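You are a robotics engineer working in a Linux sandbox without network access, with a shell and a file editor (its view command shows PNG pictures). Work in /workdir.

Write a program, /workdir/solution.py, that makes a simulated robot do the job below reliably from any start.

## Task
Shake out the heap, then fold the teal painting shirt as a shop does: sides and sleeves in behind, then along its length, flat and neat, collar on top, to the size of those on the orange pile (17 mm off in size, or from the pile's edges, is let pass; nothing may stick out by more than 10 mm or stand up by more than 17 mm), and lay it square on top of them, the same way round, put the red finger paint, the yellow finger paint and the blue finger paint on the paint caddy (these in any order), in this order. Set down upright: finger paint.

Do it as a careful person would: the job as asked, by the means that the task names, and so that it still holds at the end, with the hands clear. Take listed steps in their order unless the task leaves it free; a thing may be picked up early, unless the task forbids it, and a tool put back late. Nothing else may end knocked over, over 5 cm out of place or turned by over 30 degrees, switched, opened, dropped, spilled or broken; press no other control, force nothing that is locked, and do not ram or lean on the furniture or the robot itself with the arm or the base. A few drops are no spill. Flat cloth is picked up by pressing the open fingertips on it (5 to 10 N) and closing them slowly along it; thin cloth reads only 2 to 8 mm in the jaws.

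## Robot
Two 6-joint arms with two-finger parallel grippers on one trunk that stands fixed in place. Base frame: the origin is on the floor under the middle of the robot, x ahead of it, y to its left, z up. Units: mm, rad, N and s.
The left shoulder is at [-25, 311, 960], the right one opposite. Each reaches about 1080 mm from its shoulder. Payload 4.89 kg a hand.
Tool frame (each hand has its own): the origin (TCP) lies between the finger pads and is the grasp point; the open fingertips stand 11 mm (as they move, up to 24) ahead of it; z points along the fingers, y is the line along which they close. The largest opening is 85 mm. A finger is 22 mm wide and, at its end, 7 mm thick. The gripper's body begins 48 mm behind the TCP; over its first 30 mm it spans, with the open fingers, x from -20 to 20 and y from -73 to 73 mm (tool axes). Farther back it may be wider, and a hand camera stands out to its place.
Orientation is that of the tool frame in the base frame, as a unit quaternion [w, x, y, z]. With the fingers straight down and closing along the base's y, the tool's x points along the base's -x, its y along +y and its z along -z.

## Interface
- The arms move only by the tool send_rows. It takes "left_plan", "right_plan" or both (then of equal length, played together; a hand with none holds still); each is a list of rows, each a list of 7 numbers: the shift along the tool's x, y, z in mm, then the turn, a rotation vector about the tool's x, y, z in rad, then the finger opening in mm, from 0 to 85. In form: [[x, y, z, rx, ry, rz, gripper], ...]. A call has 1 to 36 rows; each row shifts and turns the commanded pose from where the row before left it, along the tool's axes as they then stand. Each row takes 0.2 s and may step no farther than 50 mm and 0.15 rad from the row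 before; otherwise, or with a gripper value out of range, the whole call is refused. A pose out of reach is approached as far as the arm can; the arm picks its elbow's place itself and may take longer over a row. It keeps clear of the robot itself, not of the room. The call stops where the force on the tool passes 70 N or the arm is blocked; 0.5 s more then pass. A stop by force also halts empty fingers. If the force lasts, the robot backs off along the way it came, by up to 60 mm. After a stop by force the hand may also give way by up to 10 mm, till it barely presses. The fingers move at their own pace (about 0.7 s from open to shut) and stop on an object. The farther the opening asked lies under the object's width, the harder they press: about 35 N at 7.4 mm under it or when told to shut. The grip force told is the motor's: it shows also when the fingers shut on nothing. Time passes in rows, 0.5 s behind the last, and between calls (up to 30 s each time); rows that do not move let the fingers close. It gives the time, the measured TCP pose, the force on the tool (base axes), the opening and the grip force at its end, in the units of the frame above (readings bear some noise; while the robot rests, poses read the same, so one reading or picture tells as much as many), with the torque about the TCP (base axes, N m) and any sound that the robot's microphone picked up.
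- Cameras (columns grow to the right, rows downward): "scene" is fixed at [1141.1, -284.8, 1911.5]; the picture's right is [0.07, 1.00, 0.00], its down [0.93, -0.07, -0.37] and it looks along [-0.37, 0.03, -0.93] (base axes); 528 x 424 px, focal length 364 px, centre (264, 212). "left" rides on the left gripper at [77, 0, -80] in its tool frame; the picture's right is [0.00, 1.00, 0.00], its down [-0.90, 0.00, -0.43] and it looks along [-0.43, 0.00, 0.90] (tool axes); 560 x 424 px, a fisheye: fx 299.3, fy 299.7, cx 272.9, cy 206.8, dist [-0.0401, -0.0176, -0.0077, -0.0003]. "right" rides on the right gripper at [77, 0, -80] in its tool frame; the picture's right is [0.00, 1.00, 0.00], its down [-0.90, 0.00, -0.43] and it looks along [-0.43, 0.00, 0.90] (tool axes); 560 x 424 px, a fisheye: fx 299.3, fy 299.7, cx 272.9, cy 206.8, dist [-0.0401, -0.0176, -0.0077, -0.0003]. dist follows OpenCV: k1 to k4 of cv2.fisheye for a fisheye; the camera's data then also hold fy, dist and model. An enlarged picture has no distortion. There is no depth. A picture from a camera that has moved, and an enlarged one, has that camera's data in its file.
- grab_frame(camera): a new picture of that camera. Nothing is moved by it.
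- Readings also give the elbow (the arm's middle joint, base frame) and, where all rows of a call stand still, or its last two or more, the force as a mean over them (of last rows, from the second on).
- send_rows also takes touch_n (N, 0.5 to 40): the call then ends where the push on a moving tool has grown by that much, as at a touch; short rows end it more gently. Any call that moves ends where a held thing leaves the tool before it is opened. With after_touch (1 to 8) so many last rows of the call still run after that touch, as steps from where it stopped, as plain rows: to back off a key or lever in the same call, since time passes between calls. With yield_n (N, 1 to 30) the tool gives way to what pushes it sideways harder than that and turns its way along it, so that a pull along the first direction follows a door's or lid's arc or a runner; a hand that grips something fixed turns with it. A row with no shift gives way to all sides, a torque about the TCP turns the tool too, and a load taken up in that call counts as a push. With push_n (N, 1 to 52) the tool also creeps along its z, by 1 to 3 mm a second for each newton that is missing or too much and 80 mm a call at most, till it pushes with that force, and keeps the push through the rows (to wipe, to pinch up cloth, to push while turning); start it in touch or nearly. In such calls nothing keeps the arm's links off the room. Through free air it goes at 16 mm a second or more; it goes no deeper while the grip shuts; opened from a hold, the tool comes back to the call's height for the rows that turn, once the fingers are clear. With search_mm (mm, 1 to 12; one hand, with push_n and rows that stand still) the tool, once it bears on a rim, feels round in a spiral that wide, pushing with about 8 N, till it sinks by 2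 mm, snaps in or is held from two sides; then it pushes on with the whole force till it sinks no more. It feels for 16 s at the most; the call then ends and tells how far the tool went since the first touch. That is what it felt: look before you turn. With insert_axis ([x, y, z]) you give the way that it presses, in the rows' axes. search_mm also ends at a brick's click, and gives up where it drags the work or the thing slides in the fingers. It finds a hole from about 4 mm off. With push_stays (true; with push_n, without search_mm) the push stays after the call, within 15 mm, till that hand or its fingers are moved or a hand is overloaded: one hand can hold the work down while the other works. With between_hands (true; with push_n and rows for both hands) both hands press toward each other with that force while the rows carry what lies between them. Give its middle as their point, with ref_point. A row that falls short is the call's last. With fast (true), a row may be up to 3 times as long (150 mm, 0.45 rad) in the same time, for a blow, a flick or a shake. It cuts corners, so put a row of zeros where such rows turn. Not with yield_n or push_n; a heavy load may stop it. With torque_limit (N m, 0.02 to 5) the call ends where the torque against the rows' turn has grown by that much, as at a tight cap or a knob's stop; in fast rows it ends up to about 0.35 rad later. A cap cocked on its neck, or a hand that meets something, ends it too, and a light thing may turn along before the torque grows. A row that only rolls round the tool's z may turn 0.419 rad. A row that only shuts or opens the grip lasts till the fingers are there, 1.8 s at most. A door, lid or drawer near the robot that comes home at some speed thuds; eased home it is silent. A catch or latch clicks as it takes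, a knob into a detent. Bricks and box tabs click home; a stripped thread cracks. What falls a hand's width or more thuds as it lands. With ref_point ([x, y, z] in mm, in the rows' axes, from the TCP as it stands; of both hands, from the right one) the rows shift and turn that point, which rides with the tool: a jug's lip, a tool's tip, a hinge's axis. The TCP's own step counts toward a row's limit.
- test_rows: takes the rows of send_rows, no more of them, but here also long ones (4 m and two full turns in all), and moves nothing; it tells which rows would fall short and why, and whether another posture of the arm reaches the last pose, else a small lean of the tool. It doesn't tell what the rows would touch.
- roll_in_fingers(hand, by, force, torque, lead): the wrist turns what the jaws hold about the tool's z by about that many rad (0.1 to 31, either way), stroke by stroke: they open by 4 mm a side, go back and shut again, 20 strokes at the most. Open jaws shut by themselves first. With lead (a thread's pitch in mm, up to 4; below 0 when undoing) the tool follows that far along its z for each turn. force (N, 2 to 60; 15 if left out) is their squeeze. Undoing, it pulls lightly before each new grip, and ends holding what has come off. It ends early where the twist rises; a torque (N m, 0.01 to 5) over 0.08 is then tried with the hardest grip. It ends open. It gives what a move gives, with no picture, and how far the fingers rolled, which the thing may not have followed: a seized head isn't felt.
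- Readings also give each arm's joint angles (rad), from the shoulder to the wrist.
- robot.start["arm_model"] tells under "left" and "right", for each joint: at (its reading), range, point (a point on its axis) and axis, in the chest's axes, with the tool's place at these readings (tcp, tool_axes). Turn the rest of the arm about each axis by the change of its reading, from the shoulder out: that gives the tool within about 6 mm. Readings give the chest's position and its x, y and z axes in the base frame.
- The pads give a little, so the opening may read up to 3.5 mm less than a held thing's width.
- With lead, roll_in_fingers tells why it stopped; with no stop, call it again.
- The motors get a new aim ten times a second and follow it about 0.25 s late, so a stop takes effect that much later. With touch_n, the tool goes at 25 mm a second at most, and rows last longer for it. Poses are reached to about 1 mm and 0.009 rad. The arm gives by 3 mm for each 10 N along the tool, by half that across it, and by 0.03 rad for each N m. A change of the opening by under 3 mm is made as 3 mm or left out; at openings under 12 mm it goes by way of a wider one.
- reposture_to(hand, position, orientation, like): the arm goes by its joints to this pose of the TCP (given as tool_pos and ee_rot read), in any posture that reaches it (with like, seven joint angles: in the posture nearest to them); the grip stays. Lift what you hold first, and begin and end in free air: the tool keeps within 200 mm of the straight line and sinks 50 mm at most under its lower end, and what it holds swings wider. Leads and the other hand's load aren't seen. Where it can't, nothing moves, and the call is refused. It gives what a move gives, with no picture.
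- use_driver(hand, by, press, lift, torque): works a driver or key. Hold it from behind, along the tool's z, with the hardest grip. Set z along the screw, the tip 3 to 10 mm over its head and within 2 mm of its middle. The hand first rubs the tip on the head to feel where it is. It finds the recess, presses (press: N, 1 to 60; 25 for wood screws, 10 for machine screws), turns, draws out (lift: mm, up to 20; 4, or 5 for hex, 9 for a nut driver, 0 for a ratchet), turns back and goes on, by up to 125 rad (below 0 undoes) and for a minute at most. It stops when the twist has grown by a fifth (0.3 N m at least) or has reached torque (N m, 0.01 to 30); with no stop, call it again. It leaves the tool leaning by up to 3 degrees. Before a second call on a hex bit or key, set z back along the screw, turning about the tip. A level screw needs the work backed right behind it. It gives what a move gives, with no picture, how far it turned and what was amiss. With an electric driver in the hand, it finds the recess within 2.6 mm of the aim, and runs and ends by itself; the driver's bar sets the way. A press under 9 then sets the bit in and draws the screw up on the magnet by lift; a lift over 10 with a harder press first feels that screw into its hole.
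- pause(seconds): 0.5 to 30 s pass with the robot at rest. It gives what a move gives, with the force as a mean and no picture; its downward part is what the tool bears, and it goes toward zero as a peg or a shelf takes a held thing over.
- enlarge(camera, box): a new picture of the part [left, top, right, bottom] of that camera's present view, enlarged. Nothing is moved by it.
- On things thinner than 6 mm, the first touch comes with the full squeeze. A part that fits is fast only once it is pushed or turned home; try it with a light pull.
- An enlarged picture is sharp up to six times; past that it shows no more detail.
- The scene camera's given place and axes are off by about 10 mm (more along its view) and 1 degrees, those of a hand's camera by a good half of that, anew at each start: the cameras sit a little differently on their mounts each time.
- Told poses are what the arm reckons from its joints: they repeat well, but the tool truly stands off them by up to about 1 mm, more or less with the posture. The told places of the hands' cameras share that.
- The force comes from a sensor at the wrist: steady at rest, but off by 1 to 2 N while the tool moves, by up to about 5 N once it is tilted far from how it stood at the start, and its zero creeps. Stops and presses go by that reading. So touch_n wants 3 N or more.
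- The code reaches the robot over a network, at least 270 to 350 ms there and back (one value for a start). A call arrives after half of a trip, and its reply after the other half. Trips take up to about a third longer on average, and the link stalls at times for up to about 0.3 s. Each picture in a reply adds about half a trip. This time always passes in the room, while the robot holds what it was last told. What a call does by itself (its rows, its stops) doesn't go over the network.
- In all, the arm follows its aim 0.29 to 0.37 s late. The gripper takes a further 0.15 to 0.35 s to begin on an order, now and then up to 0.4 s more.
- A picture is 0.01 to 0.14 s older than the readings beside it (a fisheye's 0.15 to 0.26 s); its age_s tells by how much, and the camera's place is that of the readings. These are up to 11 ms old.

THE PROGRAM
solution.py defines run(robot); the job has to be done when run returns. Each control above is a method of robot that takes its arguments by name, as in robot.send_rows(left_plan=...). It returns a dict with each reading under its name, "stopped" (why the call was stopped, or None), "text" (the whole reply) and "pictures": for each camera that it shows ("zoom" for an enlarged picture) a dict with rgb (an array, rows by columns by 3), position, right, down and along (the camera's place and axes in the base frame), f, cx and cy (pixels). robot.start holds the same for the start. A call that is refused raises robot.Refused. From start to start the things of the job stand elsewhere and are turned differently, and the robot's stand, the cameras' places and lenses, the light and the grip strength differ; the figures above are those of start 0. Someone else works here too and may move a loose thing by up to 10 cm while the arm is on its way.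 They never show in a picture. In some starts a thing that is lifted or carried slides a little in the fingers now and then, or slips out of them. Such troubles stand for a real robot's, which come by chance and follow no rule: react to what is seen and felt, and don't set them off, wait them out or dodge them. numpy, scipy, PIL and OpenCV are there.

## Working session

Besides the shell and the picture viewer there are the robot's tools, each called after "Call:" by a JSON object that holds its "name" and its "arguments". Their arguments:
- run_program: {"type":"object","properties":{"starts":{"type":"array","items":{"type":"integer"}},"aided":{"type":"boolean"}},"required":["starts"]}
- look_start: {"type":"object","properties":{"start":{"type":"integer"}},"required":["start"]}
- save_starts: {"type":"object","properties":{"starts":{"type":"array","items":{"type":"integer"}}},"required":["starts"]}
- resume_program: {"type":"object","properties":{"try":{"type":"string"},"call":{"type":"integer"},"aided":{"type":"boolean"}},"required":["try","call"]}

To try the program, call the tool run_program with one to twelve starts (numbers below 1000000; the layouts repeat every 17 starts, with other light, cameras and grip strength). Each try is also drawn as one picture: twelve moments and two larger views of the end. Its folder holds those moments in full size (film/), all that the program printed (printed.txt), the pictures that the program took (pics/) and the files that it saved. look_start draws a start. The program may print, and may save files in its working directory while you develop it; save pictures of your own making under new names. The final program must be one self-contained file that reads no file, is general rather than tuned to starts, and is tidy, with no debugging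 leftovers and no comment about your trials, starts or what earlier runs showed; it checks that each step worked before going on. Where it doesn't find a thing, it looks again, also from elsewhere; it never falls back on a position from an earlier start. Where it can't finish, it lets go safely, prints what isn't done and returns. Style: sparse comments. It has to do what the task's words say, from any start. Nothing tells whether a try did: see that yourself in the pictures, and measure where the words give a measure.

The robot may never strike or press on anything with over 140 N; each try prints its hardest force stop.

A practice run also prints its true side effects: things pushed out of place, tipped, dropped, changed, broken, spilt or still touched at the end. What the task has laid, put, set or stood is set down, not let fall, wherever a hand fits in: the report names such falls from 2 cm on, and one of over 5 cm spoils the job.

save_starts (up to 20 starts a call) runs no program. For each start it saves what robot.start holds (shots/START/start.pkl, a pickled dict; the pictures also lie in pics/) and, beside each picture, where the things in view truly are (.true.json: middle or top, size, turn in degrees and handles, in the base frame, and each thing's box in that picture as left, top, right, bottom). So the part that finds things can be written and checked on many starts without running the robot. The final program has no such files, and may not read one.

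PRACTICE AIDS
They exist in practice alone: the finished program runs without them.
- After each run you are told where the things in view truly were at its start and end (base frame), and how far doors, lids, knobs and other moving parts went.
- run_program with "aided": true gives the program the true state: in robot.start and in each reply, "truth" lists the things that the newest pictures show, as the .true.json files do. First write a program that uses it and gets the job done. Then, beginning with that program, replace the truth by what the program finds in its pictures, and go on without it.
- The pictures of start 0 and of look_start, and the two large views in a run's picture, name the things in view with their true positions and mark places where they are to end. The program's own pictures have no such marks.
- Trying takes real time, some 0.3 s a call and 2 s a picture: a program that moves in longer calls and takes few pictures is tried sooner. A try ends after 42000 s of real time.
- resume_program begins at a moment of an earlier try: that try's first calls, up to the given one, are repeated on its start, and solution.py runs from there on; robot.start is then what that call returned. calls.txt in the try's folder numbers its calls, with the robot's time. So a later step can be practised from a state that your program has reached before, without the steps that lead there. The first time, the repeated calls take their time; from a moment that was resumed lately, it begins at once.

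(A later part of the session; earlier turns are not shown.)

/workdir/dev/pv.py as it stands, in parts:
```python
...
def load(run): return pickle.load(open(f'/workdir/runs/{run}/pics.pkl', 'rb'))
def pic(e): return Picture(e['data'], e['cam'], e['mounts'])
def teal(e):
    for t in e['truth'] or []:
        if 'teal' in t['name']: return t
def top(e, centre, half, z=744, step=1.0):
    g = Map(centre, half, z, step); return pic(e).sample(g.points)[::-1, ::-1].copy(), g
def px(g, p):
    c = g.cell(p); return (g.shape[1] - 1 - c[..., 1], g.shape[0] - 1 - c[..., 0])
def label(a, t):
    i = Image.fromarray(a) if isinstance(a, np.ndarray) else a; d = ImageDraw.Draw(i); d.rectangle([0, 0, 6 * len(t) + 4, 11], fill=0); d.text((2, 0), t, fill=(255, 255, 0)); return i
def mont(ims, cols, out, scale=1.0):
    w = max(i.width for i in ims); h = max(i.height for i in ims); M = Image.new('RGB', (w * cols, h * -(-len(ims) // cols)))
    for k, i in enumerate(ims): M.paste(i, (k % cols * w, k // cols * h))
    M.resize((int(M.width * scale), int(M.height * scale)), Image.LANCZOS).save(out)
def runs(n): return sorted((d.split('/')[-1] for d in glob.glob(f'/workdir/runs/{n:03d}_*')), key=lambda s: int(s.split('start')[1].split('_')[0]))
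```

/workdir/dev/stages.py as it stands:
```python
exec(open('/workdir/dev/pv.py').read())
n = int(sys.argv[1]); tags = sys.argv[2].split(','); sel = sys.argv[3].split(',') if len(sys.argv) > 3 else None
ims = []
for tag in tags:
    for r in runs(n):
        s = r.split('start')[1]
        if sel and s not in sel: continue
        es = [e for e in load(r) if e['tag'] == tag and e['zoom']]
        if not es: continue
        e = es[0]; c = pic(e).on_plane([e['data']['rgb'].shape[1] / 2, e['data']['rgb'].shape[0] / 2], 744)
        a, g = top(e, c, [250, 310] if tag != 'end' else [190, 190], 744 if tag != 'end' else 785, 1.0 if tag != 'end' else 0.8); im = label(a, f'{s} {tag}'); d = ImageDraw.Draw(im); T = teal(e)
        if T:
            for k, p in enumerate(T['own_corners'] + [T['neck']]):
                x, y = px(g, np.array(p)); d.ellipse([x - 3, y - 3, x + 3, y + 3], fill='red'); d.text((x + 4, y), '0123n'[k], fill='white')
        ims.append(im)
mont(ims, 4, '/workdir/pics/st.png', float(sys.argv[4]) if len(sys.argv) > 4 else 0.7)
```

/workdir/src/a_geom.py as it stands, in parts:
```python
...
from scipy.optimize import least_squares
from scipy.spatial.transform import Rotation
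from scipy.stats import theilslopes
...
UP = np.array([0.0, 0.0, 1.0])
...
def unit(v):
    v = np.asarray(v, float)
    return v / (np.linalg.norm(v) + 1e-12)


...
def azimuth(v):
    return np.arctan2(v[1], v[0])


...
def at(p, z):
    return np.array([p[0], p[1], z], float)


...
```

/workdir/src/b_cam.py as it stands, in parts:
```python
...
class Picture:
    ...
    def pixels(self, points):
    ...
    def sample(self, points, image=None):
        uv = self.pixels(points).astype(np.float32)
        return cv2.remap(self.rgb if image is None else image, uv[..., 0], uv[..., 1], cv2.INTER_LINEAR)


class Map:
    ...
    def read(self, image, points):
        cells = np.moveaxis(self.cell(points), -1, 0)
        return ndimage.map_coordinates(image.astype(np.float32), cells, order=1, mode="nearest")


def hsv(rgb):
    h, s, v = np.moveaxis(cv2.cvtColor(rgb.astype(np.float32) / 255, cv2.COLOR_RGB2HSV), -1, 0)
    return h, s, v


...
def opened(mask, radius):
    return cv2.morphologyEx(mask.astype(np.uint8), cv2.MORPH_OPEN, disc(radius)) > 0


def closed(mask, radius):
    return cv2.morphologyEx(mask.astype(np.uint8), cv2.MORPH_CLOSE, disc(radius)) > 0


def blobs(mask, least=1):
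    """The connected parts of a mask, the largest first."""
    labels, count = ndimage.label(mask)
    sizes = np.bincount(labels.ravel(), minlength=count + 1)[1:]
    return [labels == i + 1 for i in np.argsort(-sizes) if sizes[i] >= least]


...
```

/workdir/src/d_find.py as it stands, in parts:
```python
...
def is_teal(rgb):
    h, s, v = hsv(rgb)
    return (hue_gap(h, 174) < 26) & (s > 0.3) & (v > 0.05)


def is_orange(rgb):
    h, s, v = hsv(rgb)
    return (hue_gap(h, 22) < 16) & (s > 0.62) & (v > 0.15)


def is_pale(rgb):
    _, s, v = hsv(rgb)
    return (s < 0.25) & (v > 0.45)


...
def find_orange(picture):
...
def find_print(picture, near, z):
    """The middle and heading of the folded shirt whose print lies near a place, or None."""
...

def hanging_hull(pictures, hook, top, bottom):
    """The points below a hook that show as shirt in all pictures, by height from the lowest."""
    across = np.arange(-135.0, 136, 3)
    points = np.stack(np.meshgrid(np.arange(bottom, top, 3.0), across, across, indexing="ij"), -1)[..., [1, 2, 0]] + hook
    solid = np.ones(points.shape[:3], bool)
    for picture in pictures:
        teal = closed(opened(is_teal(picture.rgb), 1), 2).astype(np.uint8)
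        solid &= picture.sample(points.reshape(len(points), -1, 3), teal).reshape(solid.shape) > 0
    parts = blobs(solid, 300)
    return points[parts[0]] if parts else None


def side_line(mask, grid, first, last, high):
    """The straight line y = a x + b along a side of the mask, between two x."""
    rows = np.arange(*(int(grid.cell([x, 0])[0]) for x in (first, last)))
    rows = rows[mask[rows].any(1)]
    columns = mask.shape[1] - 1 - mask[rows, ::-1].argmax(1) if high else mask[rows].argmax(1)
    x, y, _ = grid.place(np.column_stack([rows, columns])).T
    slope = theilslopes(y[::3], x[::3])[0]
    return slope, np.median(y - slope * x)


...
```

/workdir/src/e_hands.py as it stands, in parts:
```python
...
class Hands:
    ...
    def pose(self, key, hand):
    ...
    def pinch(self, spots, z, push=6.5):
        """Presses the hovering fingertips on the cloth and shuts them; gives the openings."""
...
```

View /workdir/pics/st.png

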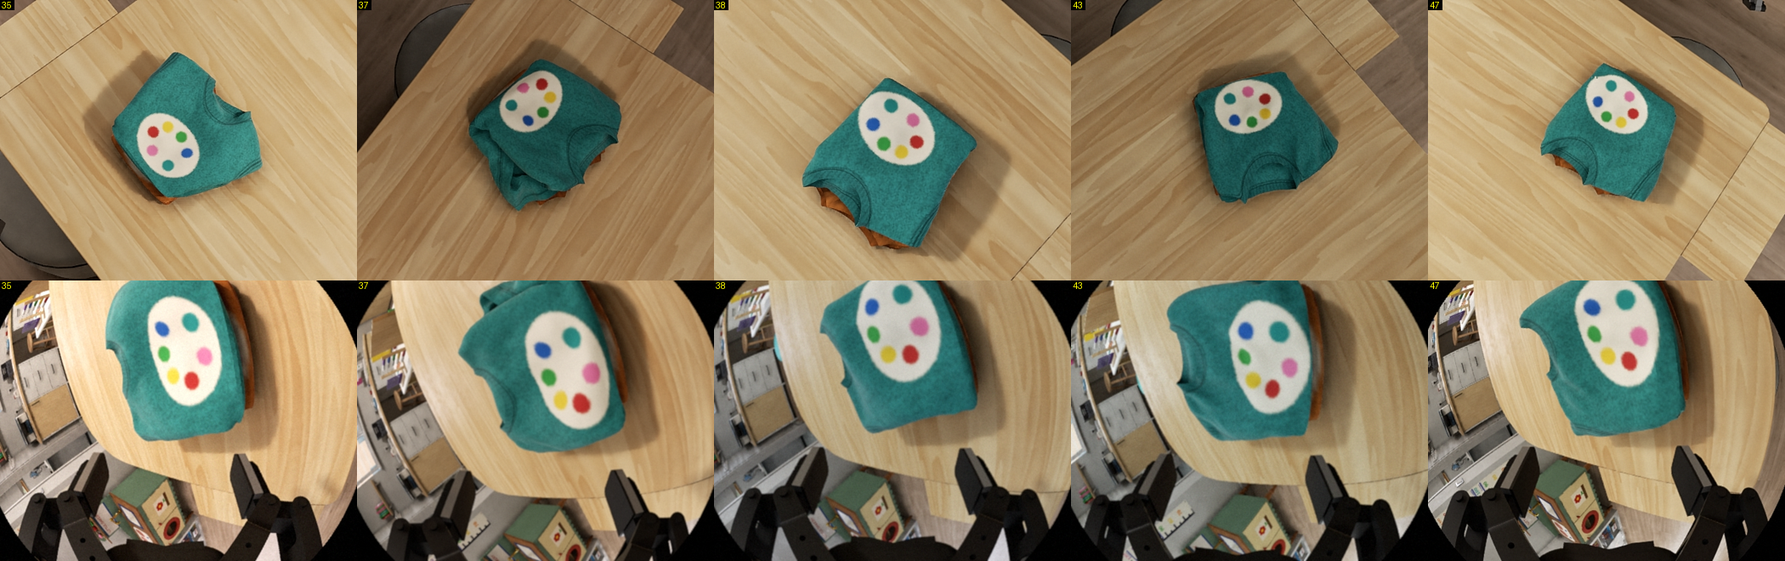

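```bash
cd /workdir
cat > /tmp/v.py <<'E'
exec(open('/workdir/dev/pv.py').read())
ims=[]
for r in runs(15):
    s=r.split('start')[1]; es=[e for e in load(r) if e['tag']=='find_free_cuff']
    out=[]
    for e in es[::3]:
        T=teal(e); c=np.array(T['own_corners']); d=c[3]-c[0]; hk=e['told']['left'][0]
        out.append(f"hem0 {np.round(c[0]-hk).astype(int)} d{np.hypot(*d[:2]):.0f} az{np.degrees(azimuth(d)):.0f} dz{d[2]:.0f} yaw{np.degrees(azimuth(-e['told']['left'][1][:,0])):.0f}")
    print(s,' | '.join(out))
    for e in es[:3]:
        if s not in '35 36 39 40 41 42'.split(): continue
        im=label(e['data']['rgb'].copy(),s); d=ImageDraw.Draw(im)
        for k,p in enumerate(teal(e)['own_corners']):
            x,y=pic(e).pixels(p); d.ellipse([x-2,y-2,x+2,y+2],fill='red'); d.text((x+4,y),str(k),fill='white')
        ims.append(im.crop((130,0,430,330)))
mont(ims,6,'/workdir/pics/st.png',0.95)
E
python3 /tmp/v.py; for s in 34 36 37 38 39 40 41 42 43 47; do echo "## $s"; grep -B1 -A3 -e '-> find_free' runs/015_start$s/log.txt | tail -5 | grep -E 'find_free|send' | sed 's/ r[0-9]* t=[0-9.]*//' | cut -c1-130; done
```

```text
34 hem0 [  19   48 -508] d85 az-94 dz29 yaw52
35 hem0 [ -19   24 -500] d62 az-2 dz19 yaw70 | hem0 [  20  -18 -501] d65 az-170 dz20 yaw-99 | hem0 [  -4   29 -501] d63 az-36 dz20 yaw54
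36 hem0 [   4   61 -504] d91 az-80 dz26 yaw52 | hem0 [   0  -60 -505] d88 az105 dz27 yaw-121
37 hem0 [ -14   23 -505] d64 az-44 dz22 yaw70
38 hem0 [ -18   41 -500] d73 az-21 dz21 yaw65 | hem0 [ -18  -38 -507] d72 az98 dz24 yaw-146 | hem0 [  23   33 -508] d70 az-97 dz24 yaw28
39 hem0 [ -39  -21 -471] d103 az43 dz5 yaw71 | hem0 [  29   29 -474] d100 az-123 dz5 yaw-106 | hem0 [ -35  -24 -474] d102 az50 dz5 yaw81
40 hem0 [ -54    1 -501] d96 az2 dz18 yaw59 | hem0 [  56  -15 -502] d94 az168 dz18 yaw-115 | hem0 [ -48   27 -502] d94 az-29 dz17 yaw35
41 hem0 [ -26   52 -508] d91 az-47 dz27 yaw73 | hem0 [   6  -45 -514] d83 az109 dz31 yaw-98 | hem0 [ -18   43 -515] d86 az-60 dz31 yaw87
42 hem0 [ -20   31 -481] d73 az-3 dz10 yaw72 | hem0 [  24  -23 -483] d72 az-176 dz10 yaw-102 | hem0 [  -2   35 -485] d70 az-42 dz11 yaw50
43 hem0 [  -5   27 -507] d61 az-54 dz24 yaw71 | hem0 [   7  -24 -510] d60 az126 dz25 yaw-117 | hem0 [   7   23 -512] d60 az-90 dz25 yaw43
45 
47 hem0 [  27   63 -509] d101 az-106 dz26 yaw44
## 34
  -> find_free_cuff [532.7, 5.6, 868.0] [536.6, 116.3, 838.2]
28 send |r[533,-2,870]F[1,2,3]o70.4 T[537,111,827][481,113,985][522,64,1310][535,24,856][475,83,1082] 0.1 1322
29 send |r[533,-2,870]F[2,2,3]o3.6 T[536,114,827][481,116,986][522,65,1310][533,25,858][474,79,1081] 0.1 1322
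## 36
  -> find_free_cuff [485.7, 18.8, 910.0] [489.6, 82.5, 855.7]
36 send |r[485,12,914]F[1,0,-1]o70.4 T[523,30,828][495,104,991][519,60,1309][494,95,857][570,57,1083] 0.09 1321
37 send |r[485,12,914]F[1,0,-1]o3.6 T[507,42,826][496,106,991][519,60,1309][489,93,858][572,54,1083] 0.08 1321
## 37
  -> find_free_cuff [553.9, 30.4, 868.0] [508.1, 84.1, 841.5]
29 send |r[558,24,871]F[0,2,-2]o70.4 T[500,83,831][555,49,990][521,62,1312][551,45,851][454,20,1084] 0.1 1323
30 send |r[558,24,870]F[0,2,-2]o3.7 T[495,83,831][552,43,990][521,62,1312][544,40,850][453,16,1085] 0.1 1323
## 38
  -> find_free_cuff [536.4, 13.0, 865.0] [541.0, 97.8, 836.0]
43 send |r[537,6,868]F[-2,1,1]o70.0 T[543,93,827][528,15,988][520,60,1311][535,23,851][461,106,1080] 0.1 1320
44 send |r[537,6,868]F[-2,1,2]o3.5 T[545,96,826][530,14,988][520,60,1311][539,26,848][459,98,1079] 0.1 1320
## 39
  -> find_free_cuff [500.8, 92.0, 904.0] [496.8, 26.3, 871.1]
42 send |l[520,60,1335]F[0,1,-1]o2.9 T[539,95,860][487,37,1015][505,74,1300][511,0,865][509,101,1075] 0.1 1329
43 send |r[506,88,907]F[2,-7,1]o70.3 T[508,114,859][443,61,1024][505,74,1300][438,50,866][505,110,1077] 0.08 1329
44 send |r[506,88,907]F[2,-7,1]o4.8 T[500,97,858][452,60,1022][505,74,1300][458,75,864][502,115,1078] 0.07 1329
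## 40
  -> find_free_cuff [575.8, 74.0, 874.0] [570.0, 44.2, 847.4]
42 send |l[520,60,1334]F[-1,0,-1]o2.9 T[571,28,832][518,75,983][517,56,1312][492,77,850][582,52,1077] 0.1 1320
43 send |r[581,70,876]F[0,-1,-2]o70.3 T[534,53,827][505,81,985][517,56,1312][478,81,852][574,62,1075] 0.1 1321
44 send |r[581,70,876]F[0,-1,-2]o2.9 T[549,83,828][507,81,985][517,56,1312][485,76,851][576,74,1076] 0.09 1321
## 41
  -> find_free_cuff [561.9, 66.2, 877.0] [561.1, 28.6, 846.9]
43 send |l[519,60,1335]F[0,1,0]o2.9 T[537,20,818][487,82,976][519,61,1306][490,90,850][575,59,1081] 0.1 1322
44 send |r[569,61,880]F[-1,-1,0]o70.3 T[521,24,816][487,89,976][519,61,1306][491,97,850][573,55,1081] 0.09 1322
45 send |r[568,61,880]F[-1,-1,0]o1.7 T[539,52,814][483,85,977][519,61,1306][487,94,850][577,66,1081] 0.09 1322
## 42
41 send |r[662,-58,898]F[-1,-1,0]o85.2
  -> find_free_cuff [531.3, 117.4, 880.0] [555.6, 72.0, 859.5]
43 send |l[520,60,1335]F[0,1,-1]o3.6 T[520,30,850][475,78,1008][523,91,1309][464,72,861][575,53,1076] 0.1 1321
44 send |l[520,60,1335]F[0,1,0]o3.6 T[517,29,850][477,81,1008][523,91,1309][465,76,861][575,49,1076] 0.1 1321
45 send |r[527,112,883]F[1,-1,-1]o70.5 T[516,91,846][538,114,1011][526,90,1305][543,139,867][558,3,1080] 0.1 1321
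## 43
  -> find_free_cuff [528.3, 13.6, 862.0] [529.3, 84.4, 832.7]
42 send |r[528,7,865]F[0,9,-4]o69.9 T[526,84,823][522,15,984][517,58,1307][527,23,848][465,110,1081] 0.1 1320
43 send |r[528,6,865]F[0,9,-4]o3.9 T[526,87,823][524,12,984][517,58,1307][529,26,847][466,107,1079] 0.1 1320
## 47
26 send |r[661,-58,898]F[2,2,1]o85.1 T[542,125,826][473,35,988][521,62,1309][521,26,851][454,82,1086] 0.1 1319
  -> find_free_cuff [525.2, 13.2, 865.0] [541.6, 127.3, 838.3]
28 send |r[524,6,868]F[2,1,4]o70.1 T[542,125,826][473,35,988][521,62,1309][522,26,851][455,82,1085] 0.11 1319
29 send |r[524,6,868]F[2,1,4]o3.5 T[538,131,826][479,32,987][521,62,1309][526,28,853][451,74,1084] 0.11 1319
```

View /workdir/pics/st.png

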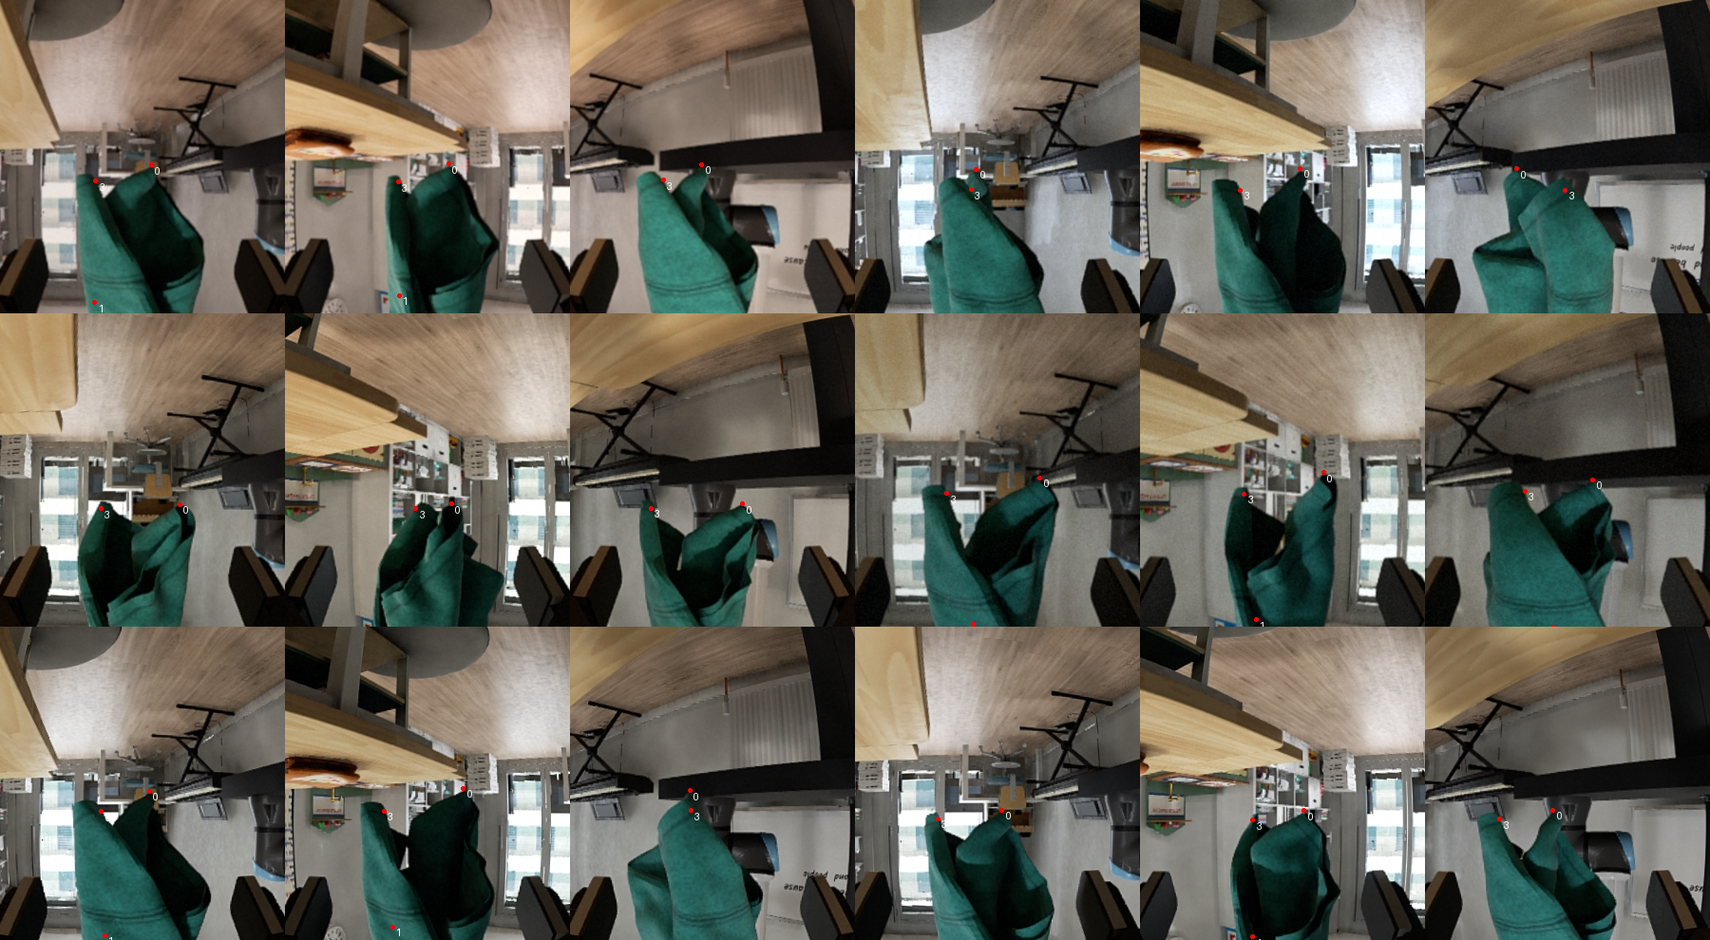

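```bash
cd /workdir && cat > /tmp/v.py <<'E'
exec(open('/workdir/dev/pv.py').read())
ims=[]
for tag in ('hang_by_cuff','turn_over','fold_sides'):
  for r in runs(15):
    s=r.split('start')[1]
    if s not in '34 35 38 43 47'.split(): continue
    e=[e for e in load(r) if e['tag']==tag and (e['zoom'] if tag!='hang_by_cuff' else e['cam']=='left')][0]
    T=teal(e); c=np.array(T['own_corners'][2],float)
    a,g=top(e,c+([-10,45,0] if tag=='hang_by_cuff' else [10,-40,0]),[100,100],748,0.58); im=label(a,s+tag); d=ImageDraw.Draw(im); x,y=px(g,c); d.ellipse([x-2,y-2,x+2,y+2],fill='red'); ims.append(im)
mont(ims,5,'/workdir/pics/st.png',1)
E
python3 /tmp/v.py; grep -h -A4 "spots ('left'" runs/015_start*/log.txt | grep -E '^(20|21) ' | sed 's/ r[0-9]* t=[0-9.]*//' | cut -c1-42 | paste - -
```

```text
20 send |l[786,142,767]F[0,2,7]o3.2 T[652,	21 send |l[520,60,1334]F[0,-1,-1]o3.2 T[54
20 send |l[913,402,767]F[1,-3,5]o4.8 T[781	21 send |l[519,60,1334]F[0,-1,-1]o2.9 T[50
20 send |l[786,347,766]F[-1,0,8]o31.6	21 send |l[786,347,768]F[1,1,7]o4.0 T[660,
20 send |l[911,101,766]F[0,1,6]o31.6	21 send |l[911,100,767]F[0,1,6]o2.8 T[777,
20 send |l[782,342,767]F[0,-1,6]o3.5 T[650	21 send |l[520,61,1335]F[0,0,-1]o3.5 T[508
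20 send |l[838,50,768]F[-2,1,7]o3.1 T[702,	21 send |l[520,60,1335]F[0,0,-1]o2.9 T[478
20 send |l[794,48,767]F[-1,1,7]o5.5 T[663,	21 send |l[520,60,1335]F[0,0,-1]o3.1 T[466
20 send |l[843,402,765]F[-1,0,4]o31.9 T[70	21 send |l[843,401,766]F[0,0,7]o3.1 T[707,
20 send |l[850,151,767]F[0,0,6]o32.1	21 send |l[851,151,768]F[-1,1,8]o4.5 T[716
20 send |l[863,157,767]F[1,0,8]o4.4 T[731,	21 send |l[519,60,1334]F[0,1,-1]o2.9 T[520
20 send |l[900,396,767]F[-1,2,7]o3.5 T[768	21 send |l[519,60,1334]F[-1,1,0]o3.2 T[560
```

View /workdir/pics/st.png

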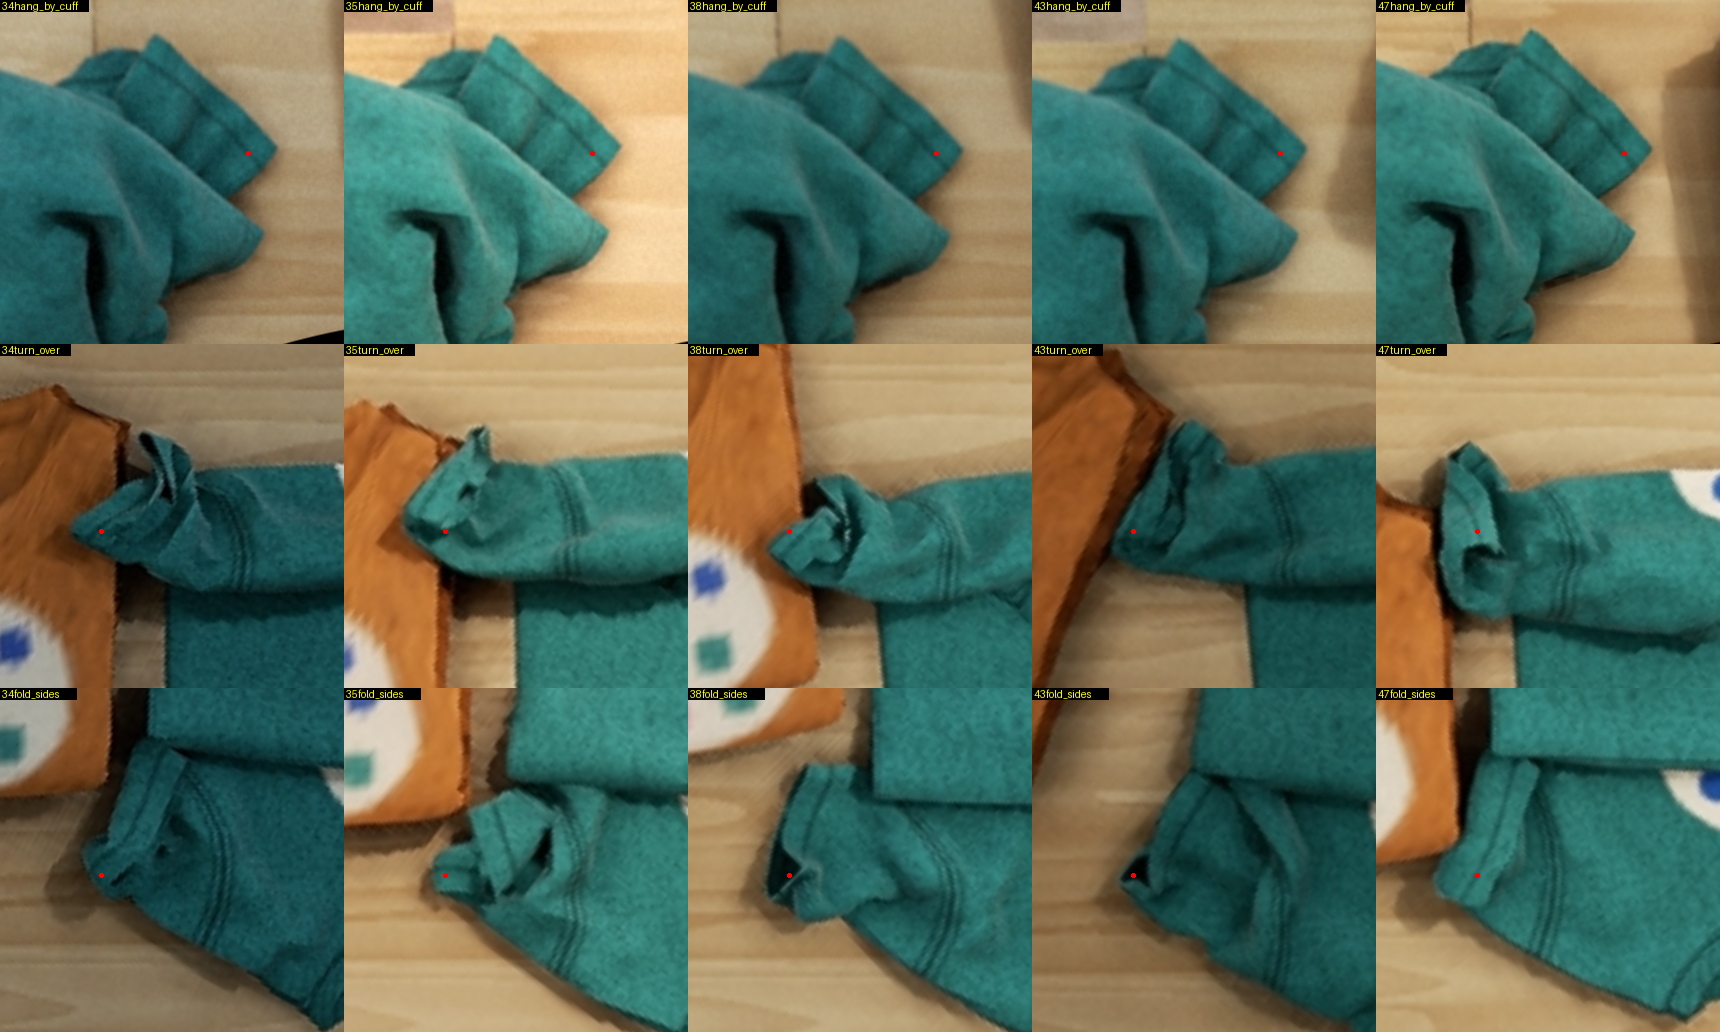

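```bash
cd /workdir
python3 - <<'E'
p='/workdir/src/d_find.py'; s=open(p).read()
a=s.index('def hanging_hull'); b=s.index('def side_line')
s=s[:a]+'''def low_ends(picture, centre):
    """Rays to the low ends of the shirt that hangs about centre, and the shirt's mask."""
    origin = picture.pose()[0]
    across = np.cross(unit(at(centre - origin, 0)), UP)
    sheet = centre + np.arange(-130, 170)[:, None, None] * UP + np.arange(-170, 171)[:, None] * across
    parts = blobs(opened(closed(is_teal(picture.sample(sheet)), 1), 3), 2500)
    parts = [part for part in parts if part[-1].any()]
    if not parts:
        return [], None
    low = ndimage.gaussian_filter1d(np.where(parts[0].any(0), parts[0].argmax(0), len(sheet)).astype(float), 1.5)
    ends = find_peaks(-low, prominence=7, distance=18)[0]
    rays = []
    for end in ends[low[ends] < low.min() + 65]:
        near = np.arange(max(0, end - 14), min(len(low), end + 15))
        rays.append(unit(sheet[int(low[end]), int(near[low[near] < low[end] + 5].mean())] - origin))
    return rays, picture.pixels(sheet[parts[0]][::5])


def hanging_ends(pictures, centre):
    """The two places that best explain the low ends in all pictures, or None."""
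    views = [(picture, *low_ends(picture, centre)) for picture in pictures]
    rays = [(picture.pose()[0], ray) for picture, found, _ in views for ray in found]
    origins, rays = (np.reshape([item[i] for item in rays], (-1, 3)) for i in (0, 1))
    points = (origins[:, None] + np.arange(170, 430, 4)[:, None] * rays[:, None]).reshape(-1, 3)
    if not len(points):
        return None
    miss = np.minimum(np.linalg.norm(np.cross(points[:, None] - origins, rays), axis=-1), 25) ** 2
    outside = sum(np.minimum(cKDTree(mask).query(picture.pixels(points))[0], 25) ** 2
                  for picture, _, mask in views if mask is not None)
    cost = np.minimum(miss[:, None], miss[None]).sum(-1) + outside + outside[:, None]
    gap = points[:, None] - points
    cost += 0.01 * (np.linalg.norm(gap[..., :2], axis=-1) - 75) ** 2 + 1e4 * (np.linalg.norm(gap, axis=-1) < 35)
    return points[list(np.unravel_index(np.argmin(cost), cost.shape))]


'''+s[b:]
open(p,'w').write(s)
p='/workdir/src/a_geom.py'; s=open(p).read()
s=s.replace("from scipy.spatial.transform","from scipy.signal import find_peaks\nfrom scipy.spatial import cKDTree\nfrom scipy.spatial.transform")
open(p,'w').write(s)
E
cat > dev/tcuff.py <<'E'
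exec(open('/workdir/dev/pv.py').read())
n=int(sys.argv[1]); k=int(sys.argv[2])
for r in runs(n):
    s=r.split('start')[1]; es=[e for e in load(r) if e['tag']=='find_free_cuff']
    for i in range(0,len(es),k):
        ps=[pic(e) for e in es[i:i+k]]; e=es[i+1]; c=np.array(teal(e)['own_corners']); centre=e['told']['left'][0]-480*UP
        E=hanging_ends(ps,centre); E=E[np.argsort(E[:,2])]
        print(s,[len(low_ends(p,centre)[0]) for p in ps],'hem',np.round(E[0]-c[0]),'cuff',np.round(E[1]-c[3]),'dz',round(E[1,2]-E[0,2]))
E
python3 dev/tcuff.py 15 3; cat runs/015_start45/log.txt | cut -c1-150; grep -A2 '== fold_sides' runs/015_start34/log.txt
```

```text
34 [1, 2, 2] hem [ 1.  3. 12.] cuff [ 12. -16. -11.] dz 6
35 [1, 1, 2] hem [2. 2. 6.] cuff [ 1. 22. -8.] dz 5
35 [2, 2, 2] hem [ -4. -10.  13.] cuff [ -8. -14.   2.] dz 9
35 [3, 2, 1] hem [ 9. 10. 11.] cuff [13.  3. -7.] dz 1
36 [1, 1, 2] hem [ 59. -70.  14.] cuff [  3.   4. -11.] dz 1
36 [1, 1, 1] hem [12. 23.  4.] cuff [ 14. -91. -19.] dz 3
37 [2, 2, 1] hem [ 4. -1.  4.] cuff [12. -3. -7.] dz 11
38 [1, 1, 2] hem [ 88. -22.  12.] cuff [  1. -42.  -2.] dz 7
38 [1, 2, 2] hem [2. 1. 6.] cuff [-16.  -2.  17.] dz 35
38 [1, 2, 2] hem [1. 2. 1.] cuff [  2. -17.  -9.] dz 14
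39 [2, 2, 2] hem [ 9. -8.  5.] cuff [-66. -19.  20.] dz 20
39 [2, 1, 2] hem [-47. -89.   1.] cuff [56. 85. -3.] dz 1
39 [2, 2, 2] hem [58. 86. -3.] cuff [-59. -75.   0.] dz 8
40 [2, 2, 2] hem [4. 5. 6.] cuff [11.  9. -8.] dz 2
40 [2, 3, 1] hem [ 1. -1.  3.] cuff [20. 51.  8.] dz 24
40 [1, 2, 2] hem [ 96. -38.   7.] cuff [ 15. -28.  -4.] dz 6
41 [2, 1, 1] hem [ 8. -2. 10.] cuff [ 13.  -4. -10.] dz 8
41 [1, 1, 2] hem [-6.  1.  4.] cuff [ 25. -19.  -8.] dz 18
41 [2, 1, 2] hem [1. 3. 7.] cuff [ 12.  -7. -11.] dz 13
42 [2, 2, 2] hem [79. 15.  3.] cuff [-69.  -8.  -6.] dz 0
42 [2, 2, 2] hem [-1. -6. 21.] cuff [ -1. -24.  21.] dz 11
42 [2, 1, 1] hem [ 64. -46.   5.] cuff [-37. -53.  -5.] dz 2
43 [2, 1, 1] hem [ 2. -1.  3.] cuff [  8. -10.  -8.] dz 13
43 [1, 1, 1] hem [-6. -8.  5.] cuff [ 44. -26. -14.] dz 6
43 [1, 2, 2] hem [ 1. -1.  5.] cuff [  5. -12.  -8.] dz 12
47 [2, 2, 2] hem [ 3. -2.  5.] cuff [  8. -17.  -9.] dz 12
1 grab r1 t=None  T[734,215,742][808,242,741][875,145,741][752,306,741][909,220,742] 0.2 848
== survey
4 send r4 t=5.1 |l[630,137,1002]F[-1,0,0]o85.1|r[707,-412,966]F[-1,0,-1]o85.1
7 send r4 t=9.7 |l[680,95,1121]F[-1,0,0]o85.1|r[766,-391,1083]F[0,0,-1]o85.1
10 send r5 t=14.4 |l[663,134,1014]F[-1,0,0]o85.1|r[735,-405,977]F[0,-1,-1]o85.1
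TROUBLE the orange pile was not found
== fold_sides
TROUBLE the shirt is out of reach
```

```bash
cd /workdir && cat > /tmp/v.py <<'E'
exec(open('/workdir/dev/pv.py').read())
ims=[]
for s,i in (('35',0),('36',0),('36',1),('38',0),('39',0),('39',1),('40',1),('40',2),('42',0),('42',2),('43',1),('34',0)):
    es=[e for e in load('015_start'+s) if e['tag']=='find_free_cuff'][3*i:3*i+3]
    for e in (es[1],es[0],es[2]):
        p=pic(e); centre=e['told']['left'][0]-480*UP; origin=p.pose()[0]; across=np.cross(unit(at(centre-origin,0)),UP)
        sheet=centre+np.arange(-80,120)[::-1,None,None]*UP+np.arange(-100,101)[:,None]*across
        im=label((255*(p.sample(sheet)/255)**0.7).astype(np.uint8),s); d=ImageDraw.Draw(im); n=np.cross(UP,across)
        def uv(ray):
            q=origin+ray*((centre-origin)@n)/(ray@n)-centre; return q@across+100,119-q[2]
        for ray in low_ends(p,centre)[0]:
            x,y=uv(ray); d.ellipse([x-3,y-3,x+3,y+3],fill='yellow')
        for k in (0,3):
            x,y=uv(np.array(teal(e)['own_corners'][k])-origin); d.text((x-2,y-6),str(k),fill='red')
        ims.append(im)
mont(ims,9,'/workdir/pics/st.png',1)
E
python3 /tmp/v.py
```

```text
(no output)
```

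View /workdir/pics/st.png

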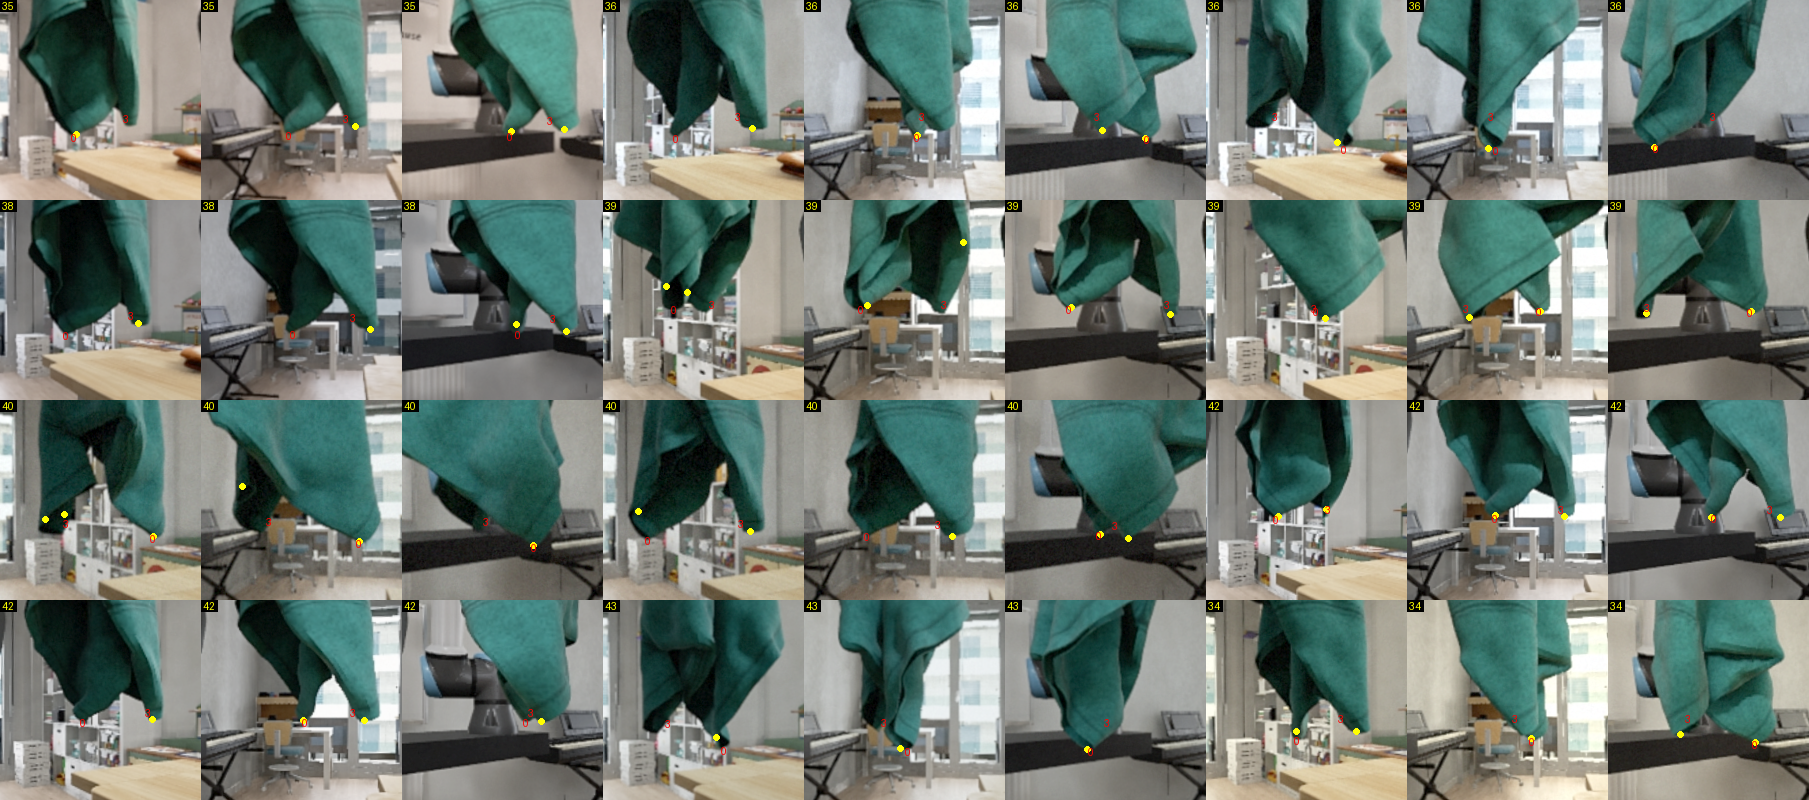

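```bash
cd /workdir && python3 - <<'E'
p='/workdir/src/d_find.py'; s=open(p).read()
s=s.replace("""    parts = blobs(opened(closed(is_teal(picture.sample(sheet)), 1), 3), 2500)
""","""    r, g, b = np.moveaxis(cv2.GaussianBlur(picture.sample(sheet).astype(np.float32), (0, 0), 1.5), -1, 0)
    parts = blobs(opened((g - r > 0.28 * g) & (np.abs(b - 0.92 * g) < 0.25 * g + 3) | (r + g + b < 20), 4), 2500)
""")
open(p,'w').write(s)
E
sed -i 's/E=E\[np.argsort(E\[:,2\])\]/yaw=azimuth(-e["told"]["left"][1][:,0]); d=E[1]-E[0]; sc=np.cos(azimuth(d)-yaw+rad(100))+d[2]\/30; E=E[::-1] if sc<0 else E/; s/round(E\[1,2\]-E\[0,2\]))/round(E[1,2]-E[0,2]),round(abs(sc),2))/' dev/tcuff.py; python3 dev/tcuff.py 15 3
cat > /tmp/v.py <<'E'
exec(open('/workdir/dev/pv.py').read())
es=load('015_start45'); e=es[-2]; print(e['tag'],e['zoom'],{k:np.round(v,3) for k,v in e['mounts'].items()})
p=pic(e); o=find_orange(pic(es[0])); near=o.mean(0); print(near)
a,g=top(e,near,170,774); Image.fromarray(a).save('/workdir/pics/st.png')
rgb=p.sample(g.points); print([b.sum() for b in blobs(opened(is_pale(rgb),2),100)], [x[170-60-12,170] for x in hsv(rgb)], find_print(p,near,774),[b.sum() for b in blobs(opened(is_orange(rgb),4),100)])
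E
python3 /tmp/v.py
```

```text
34 [1, 2, 2] hem [2. 2. 6.] cuff [ 10. -13. -12.] dz 11 1.15
35 [2, 2, 2] hem [4. 2. 5.] cuff [11.  9. -7.] dz 7 1.08
35 [2, 2, 2] hem [-0.  1.  5.] cuff [-8. -5. -5.] dz 10 1.19
35 [2, 2, 1] hem [5. 1. 6.] cuff [12. -1. -6.] dz 8 1.23
36 [1, 2, 2] hem [3. 3. 5.] cuff [ 15.  -5. -10.] dz 11 1.29
36 [1, 2, 1] hem [-3. -2.  3.] cuff [-14.   3.  -7.] dz 17 1.45
37 [2, 2, 1] hem [2. 1. 5.] cuff [12. -3. -7.] dz 10 1.32
38 [2, 2, 2] hem [5. 1. 5.] cuff [ 15.   3. -11.] dz 6 1.13
38 [1, 2, 2] hem [-2. -2.  5.] cuff [-6. 15. -6.] dz 13 1.39
38 [1, 2, 2] hem [14. 28.  1.] cuff [  7. -11.  -9.] dz 14 1.37
39 [2, 2, 2] hem [-1.  6.  3.] cuff [-5. 10. -6.] dz -4 0.17
39 [2, 1, 2] hem [-44. -93.  -0.] cuff [56. 86. -2.] dz 3 0.09
39 [2, 1, 2] hem [-2.  4.  3.] cuff [-7. 12. -8.] dz -5 0.09
40 [2, 2, 2] hem [4. 3. 2.] cuff [10.  7. -6.] dz 8 0.91
40 [2, 2, 2] hem [2. 1. 3.] cuff [-12.  -1.  -6.] dz 8 1.17
40 [2, 2, 2] hem [ 3. -1.  4.] cuff [16.  2. -7.] dz 6 0.97
41 [2, 2, 1] hem [ 4. -1.  5.] cuff [ 13.  -4. -10.] dz 12 1.37
41 [1, 2, 2] hem [-2.  2.  3.] cuff [-10.  14.  -7.] dz 21 1.34
41 [2, 2, 2] hem [ 3. -0.  5.] cuff [ 12.  -7. -11.] dz 16 1.23
42 [2, 1, 2] hem [ 2. -0.  4.] cuff [ 8.  7. -6.] dz 1 0.81
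42 [2, 2, 2] hem [-1.  1.  4.] cuff [-6. -9. -5.] dz 1 0.87
42 [2, 2, 1] hem [1. 0. 4.] cuff [12.  4. -6.] dz 1 1.0
43 [2, 2, 1] hem [ 2. -0.  4.] cuff [  8. -10.  -8.] dz 12 1.32
43 [1, 2, 1] hem [-4. -4.  5.] cuff [-10.  11.  -7.] dz 14 1.4
43 [1, 2, 2] hem [-1.  2.  4.] cuff [  1. -17.  -8.] dz 13 1.3
47 [2, 2, 2] hem [ 3. -2.  6.] cuff [  8. -17.  -9.] dz 11 1.13
survey True {'scene': array([-1.2978e+01,  6.7660e+00, -7.5940e+00,  1.1000e-02, -1.0000e-03,
        1.1000e-02]), 'left': array([ 2.3690e+00, -7.6000e-01,  1.2628e+01, -1.9000e-02,  1.0000e-03,
       -2.0000e-03]), 'right': array([ 1.366e+00, -6.373e+00,  1.939e+00, -7.000e-03,  6.000e-03,
       -1.700e-02])}
[832.58470948 -51.96452599 766.        ]
[np.int64(522), np.int64(442)] [np.float32(109.09093), np.float32(0.18803413), np.float32(0.45882353)] None [np.int64(30694), np.int64(109)]
```

```bash
cd /workdir && cat > /tmp/v.py <<'E'
exec(open('/workdir/dev/pv.py').read())
e=[e for e in load('015_start38') if e['tag']=='end'][0]
for t in e['truth']:
    if 'shirt' in t['name']: print(t)
e=[e for e in load('015_start38') if e['tag']=='fold_onto_pile'][0]
print(teal(e))
E
python3 /tmp/v.py; cat runs/015_start38/printed.txt | tail -5; grep -A12 'fold_sides' runs/015_start47/log.txt | grep -oE '^[0-9]+ send r[0-9]+ t=[0-9.]+' | tr '\n' ' ';  grep -A6 '== fold_onto' runs/015_start47/log.txt | grep -oE '^[0-9]+ send r[0-9]+ t=[0-9.]+' | tr '\n' ' '
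```

```text
{'name': 'teal painting shirt', 'centre': [914.0, 174.0, 799.0], 'corners': [[983.0, 294.0, 796.0], [807.0, 247.0, 796.0], [836.0, 76.0, 805.0], [1045.0, 104.0, 785.0]], 'top_z': 823.0, 'own_corners': [[956.0, 260.0, 784.0], [1009.0, 141.0, 786.0], [940.0, 198.0, 803.0], [984.0, 193.0, 792.0]], 'lies_open': 0.28, 'neck': [1017.0, 149.0, 783.0]}
{'name': 'teal painting shirt', 'centre': [685.0, -69.0, 750.0], 'corners': [[760.0, 137.0, 748.0], [600.0, 107.0, 752.0], [607.0, -280.0, 746.0], [757.0, -294.0, 750.0]], 'top_z': 781.0, 'own_corners': [[600.0, -244.0, 759.0], [749.0, -288.0, 742.0], [642.0, 4.0, 746.0], [711.0, 62.0, 750.0]], 'lies_open': 0.48, 'neck': [723.0, 122.0, 742.0]}
46 send r4 t=115.2 47 send r37 t=117.7 48 send r34 t=119.1 49 send r158 t=125.2 50 send r87 t=132.3 52 send r73 t=142.5 53 send r1 t=144.1 55 send r3 t=148.8 56 send r16 t=151.3 57 send r16 t=152.7 58 send r42 t=155.8 59 send r91 t=163.1 55 send r3 t=148.8 56 send r16 t=151.3 57 send r16 t=152.7 58 send r42 t=155.8 59 send r91 t=163.1 
```

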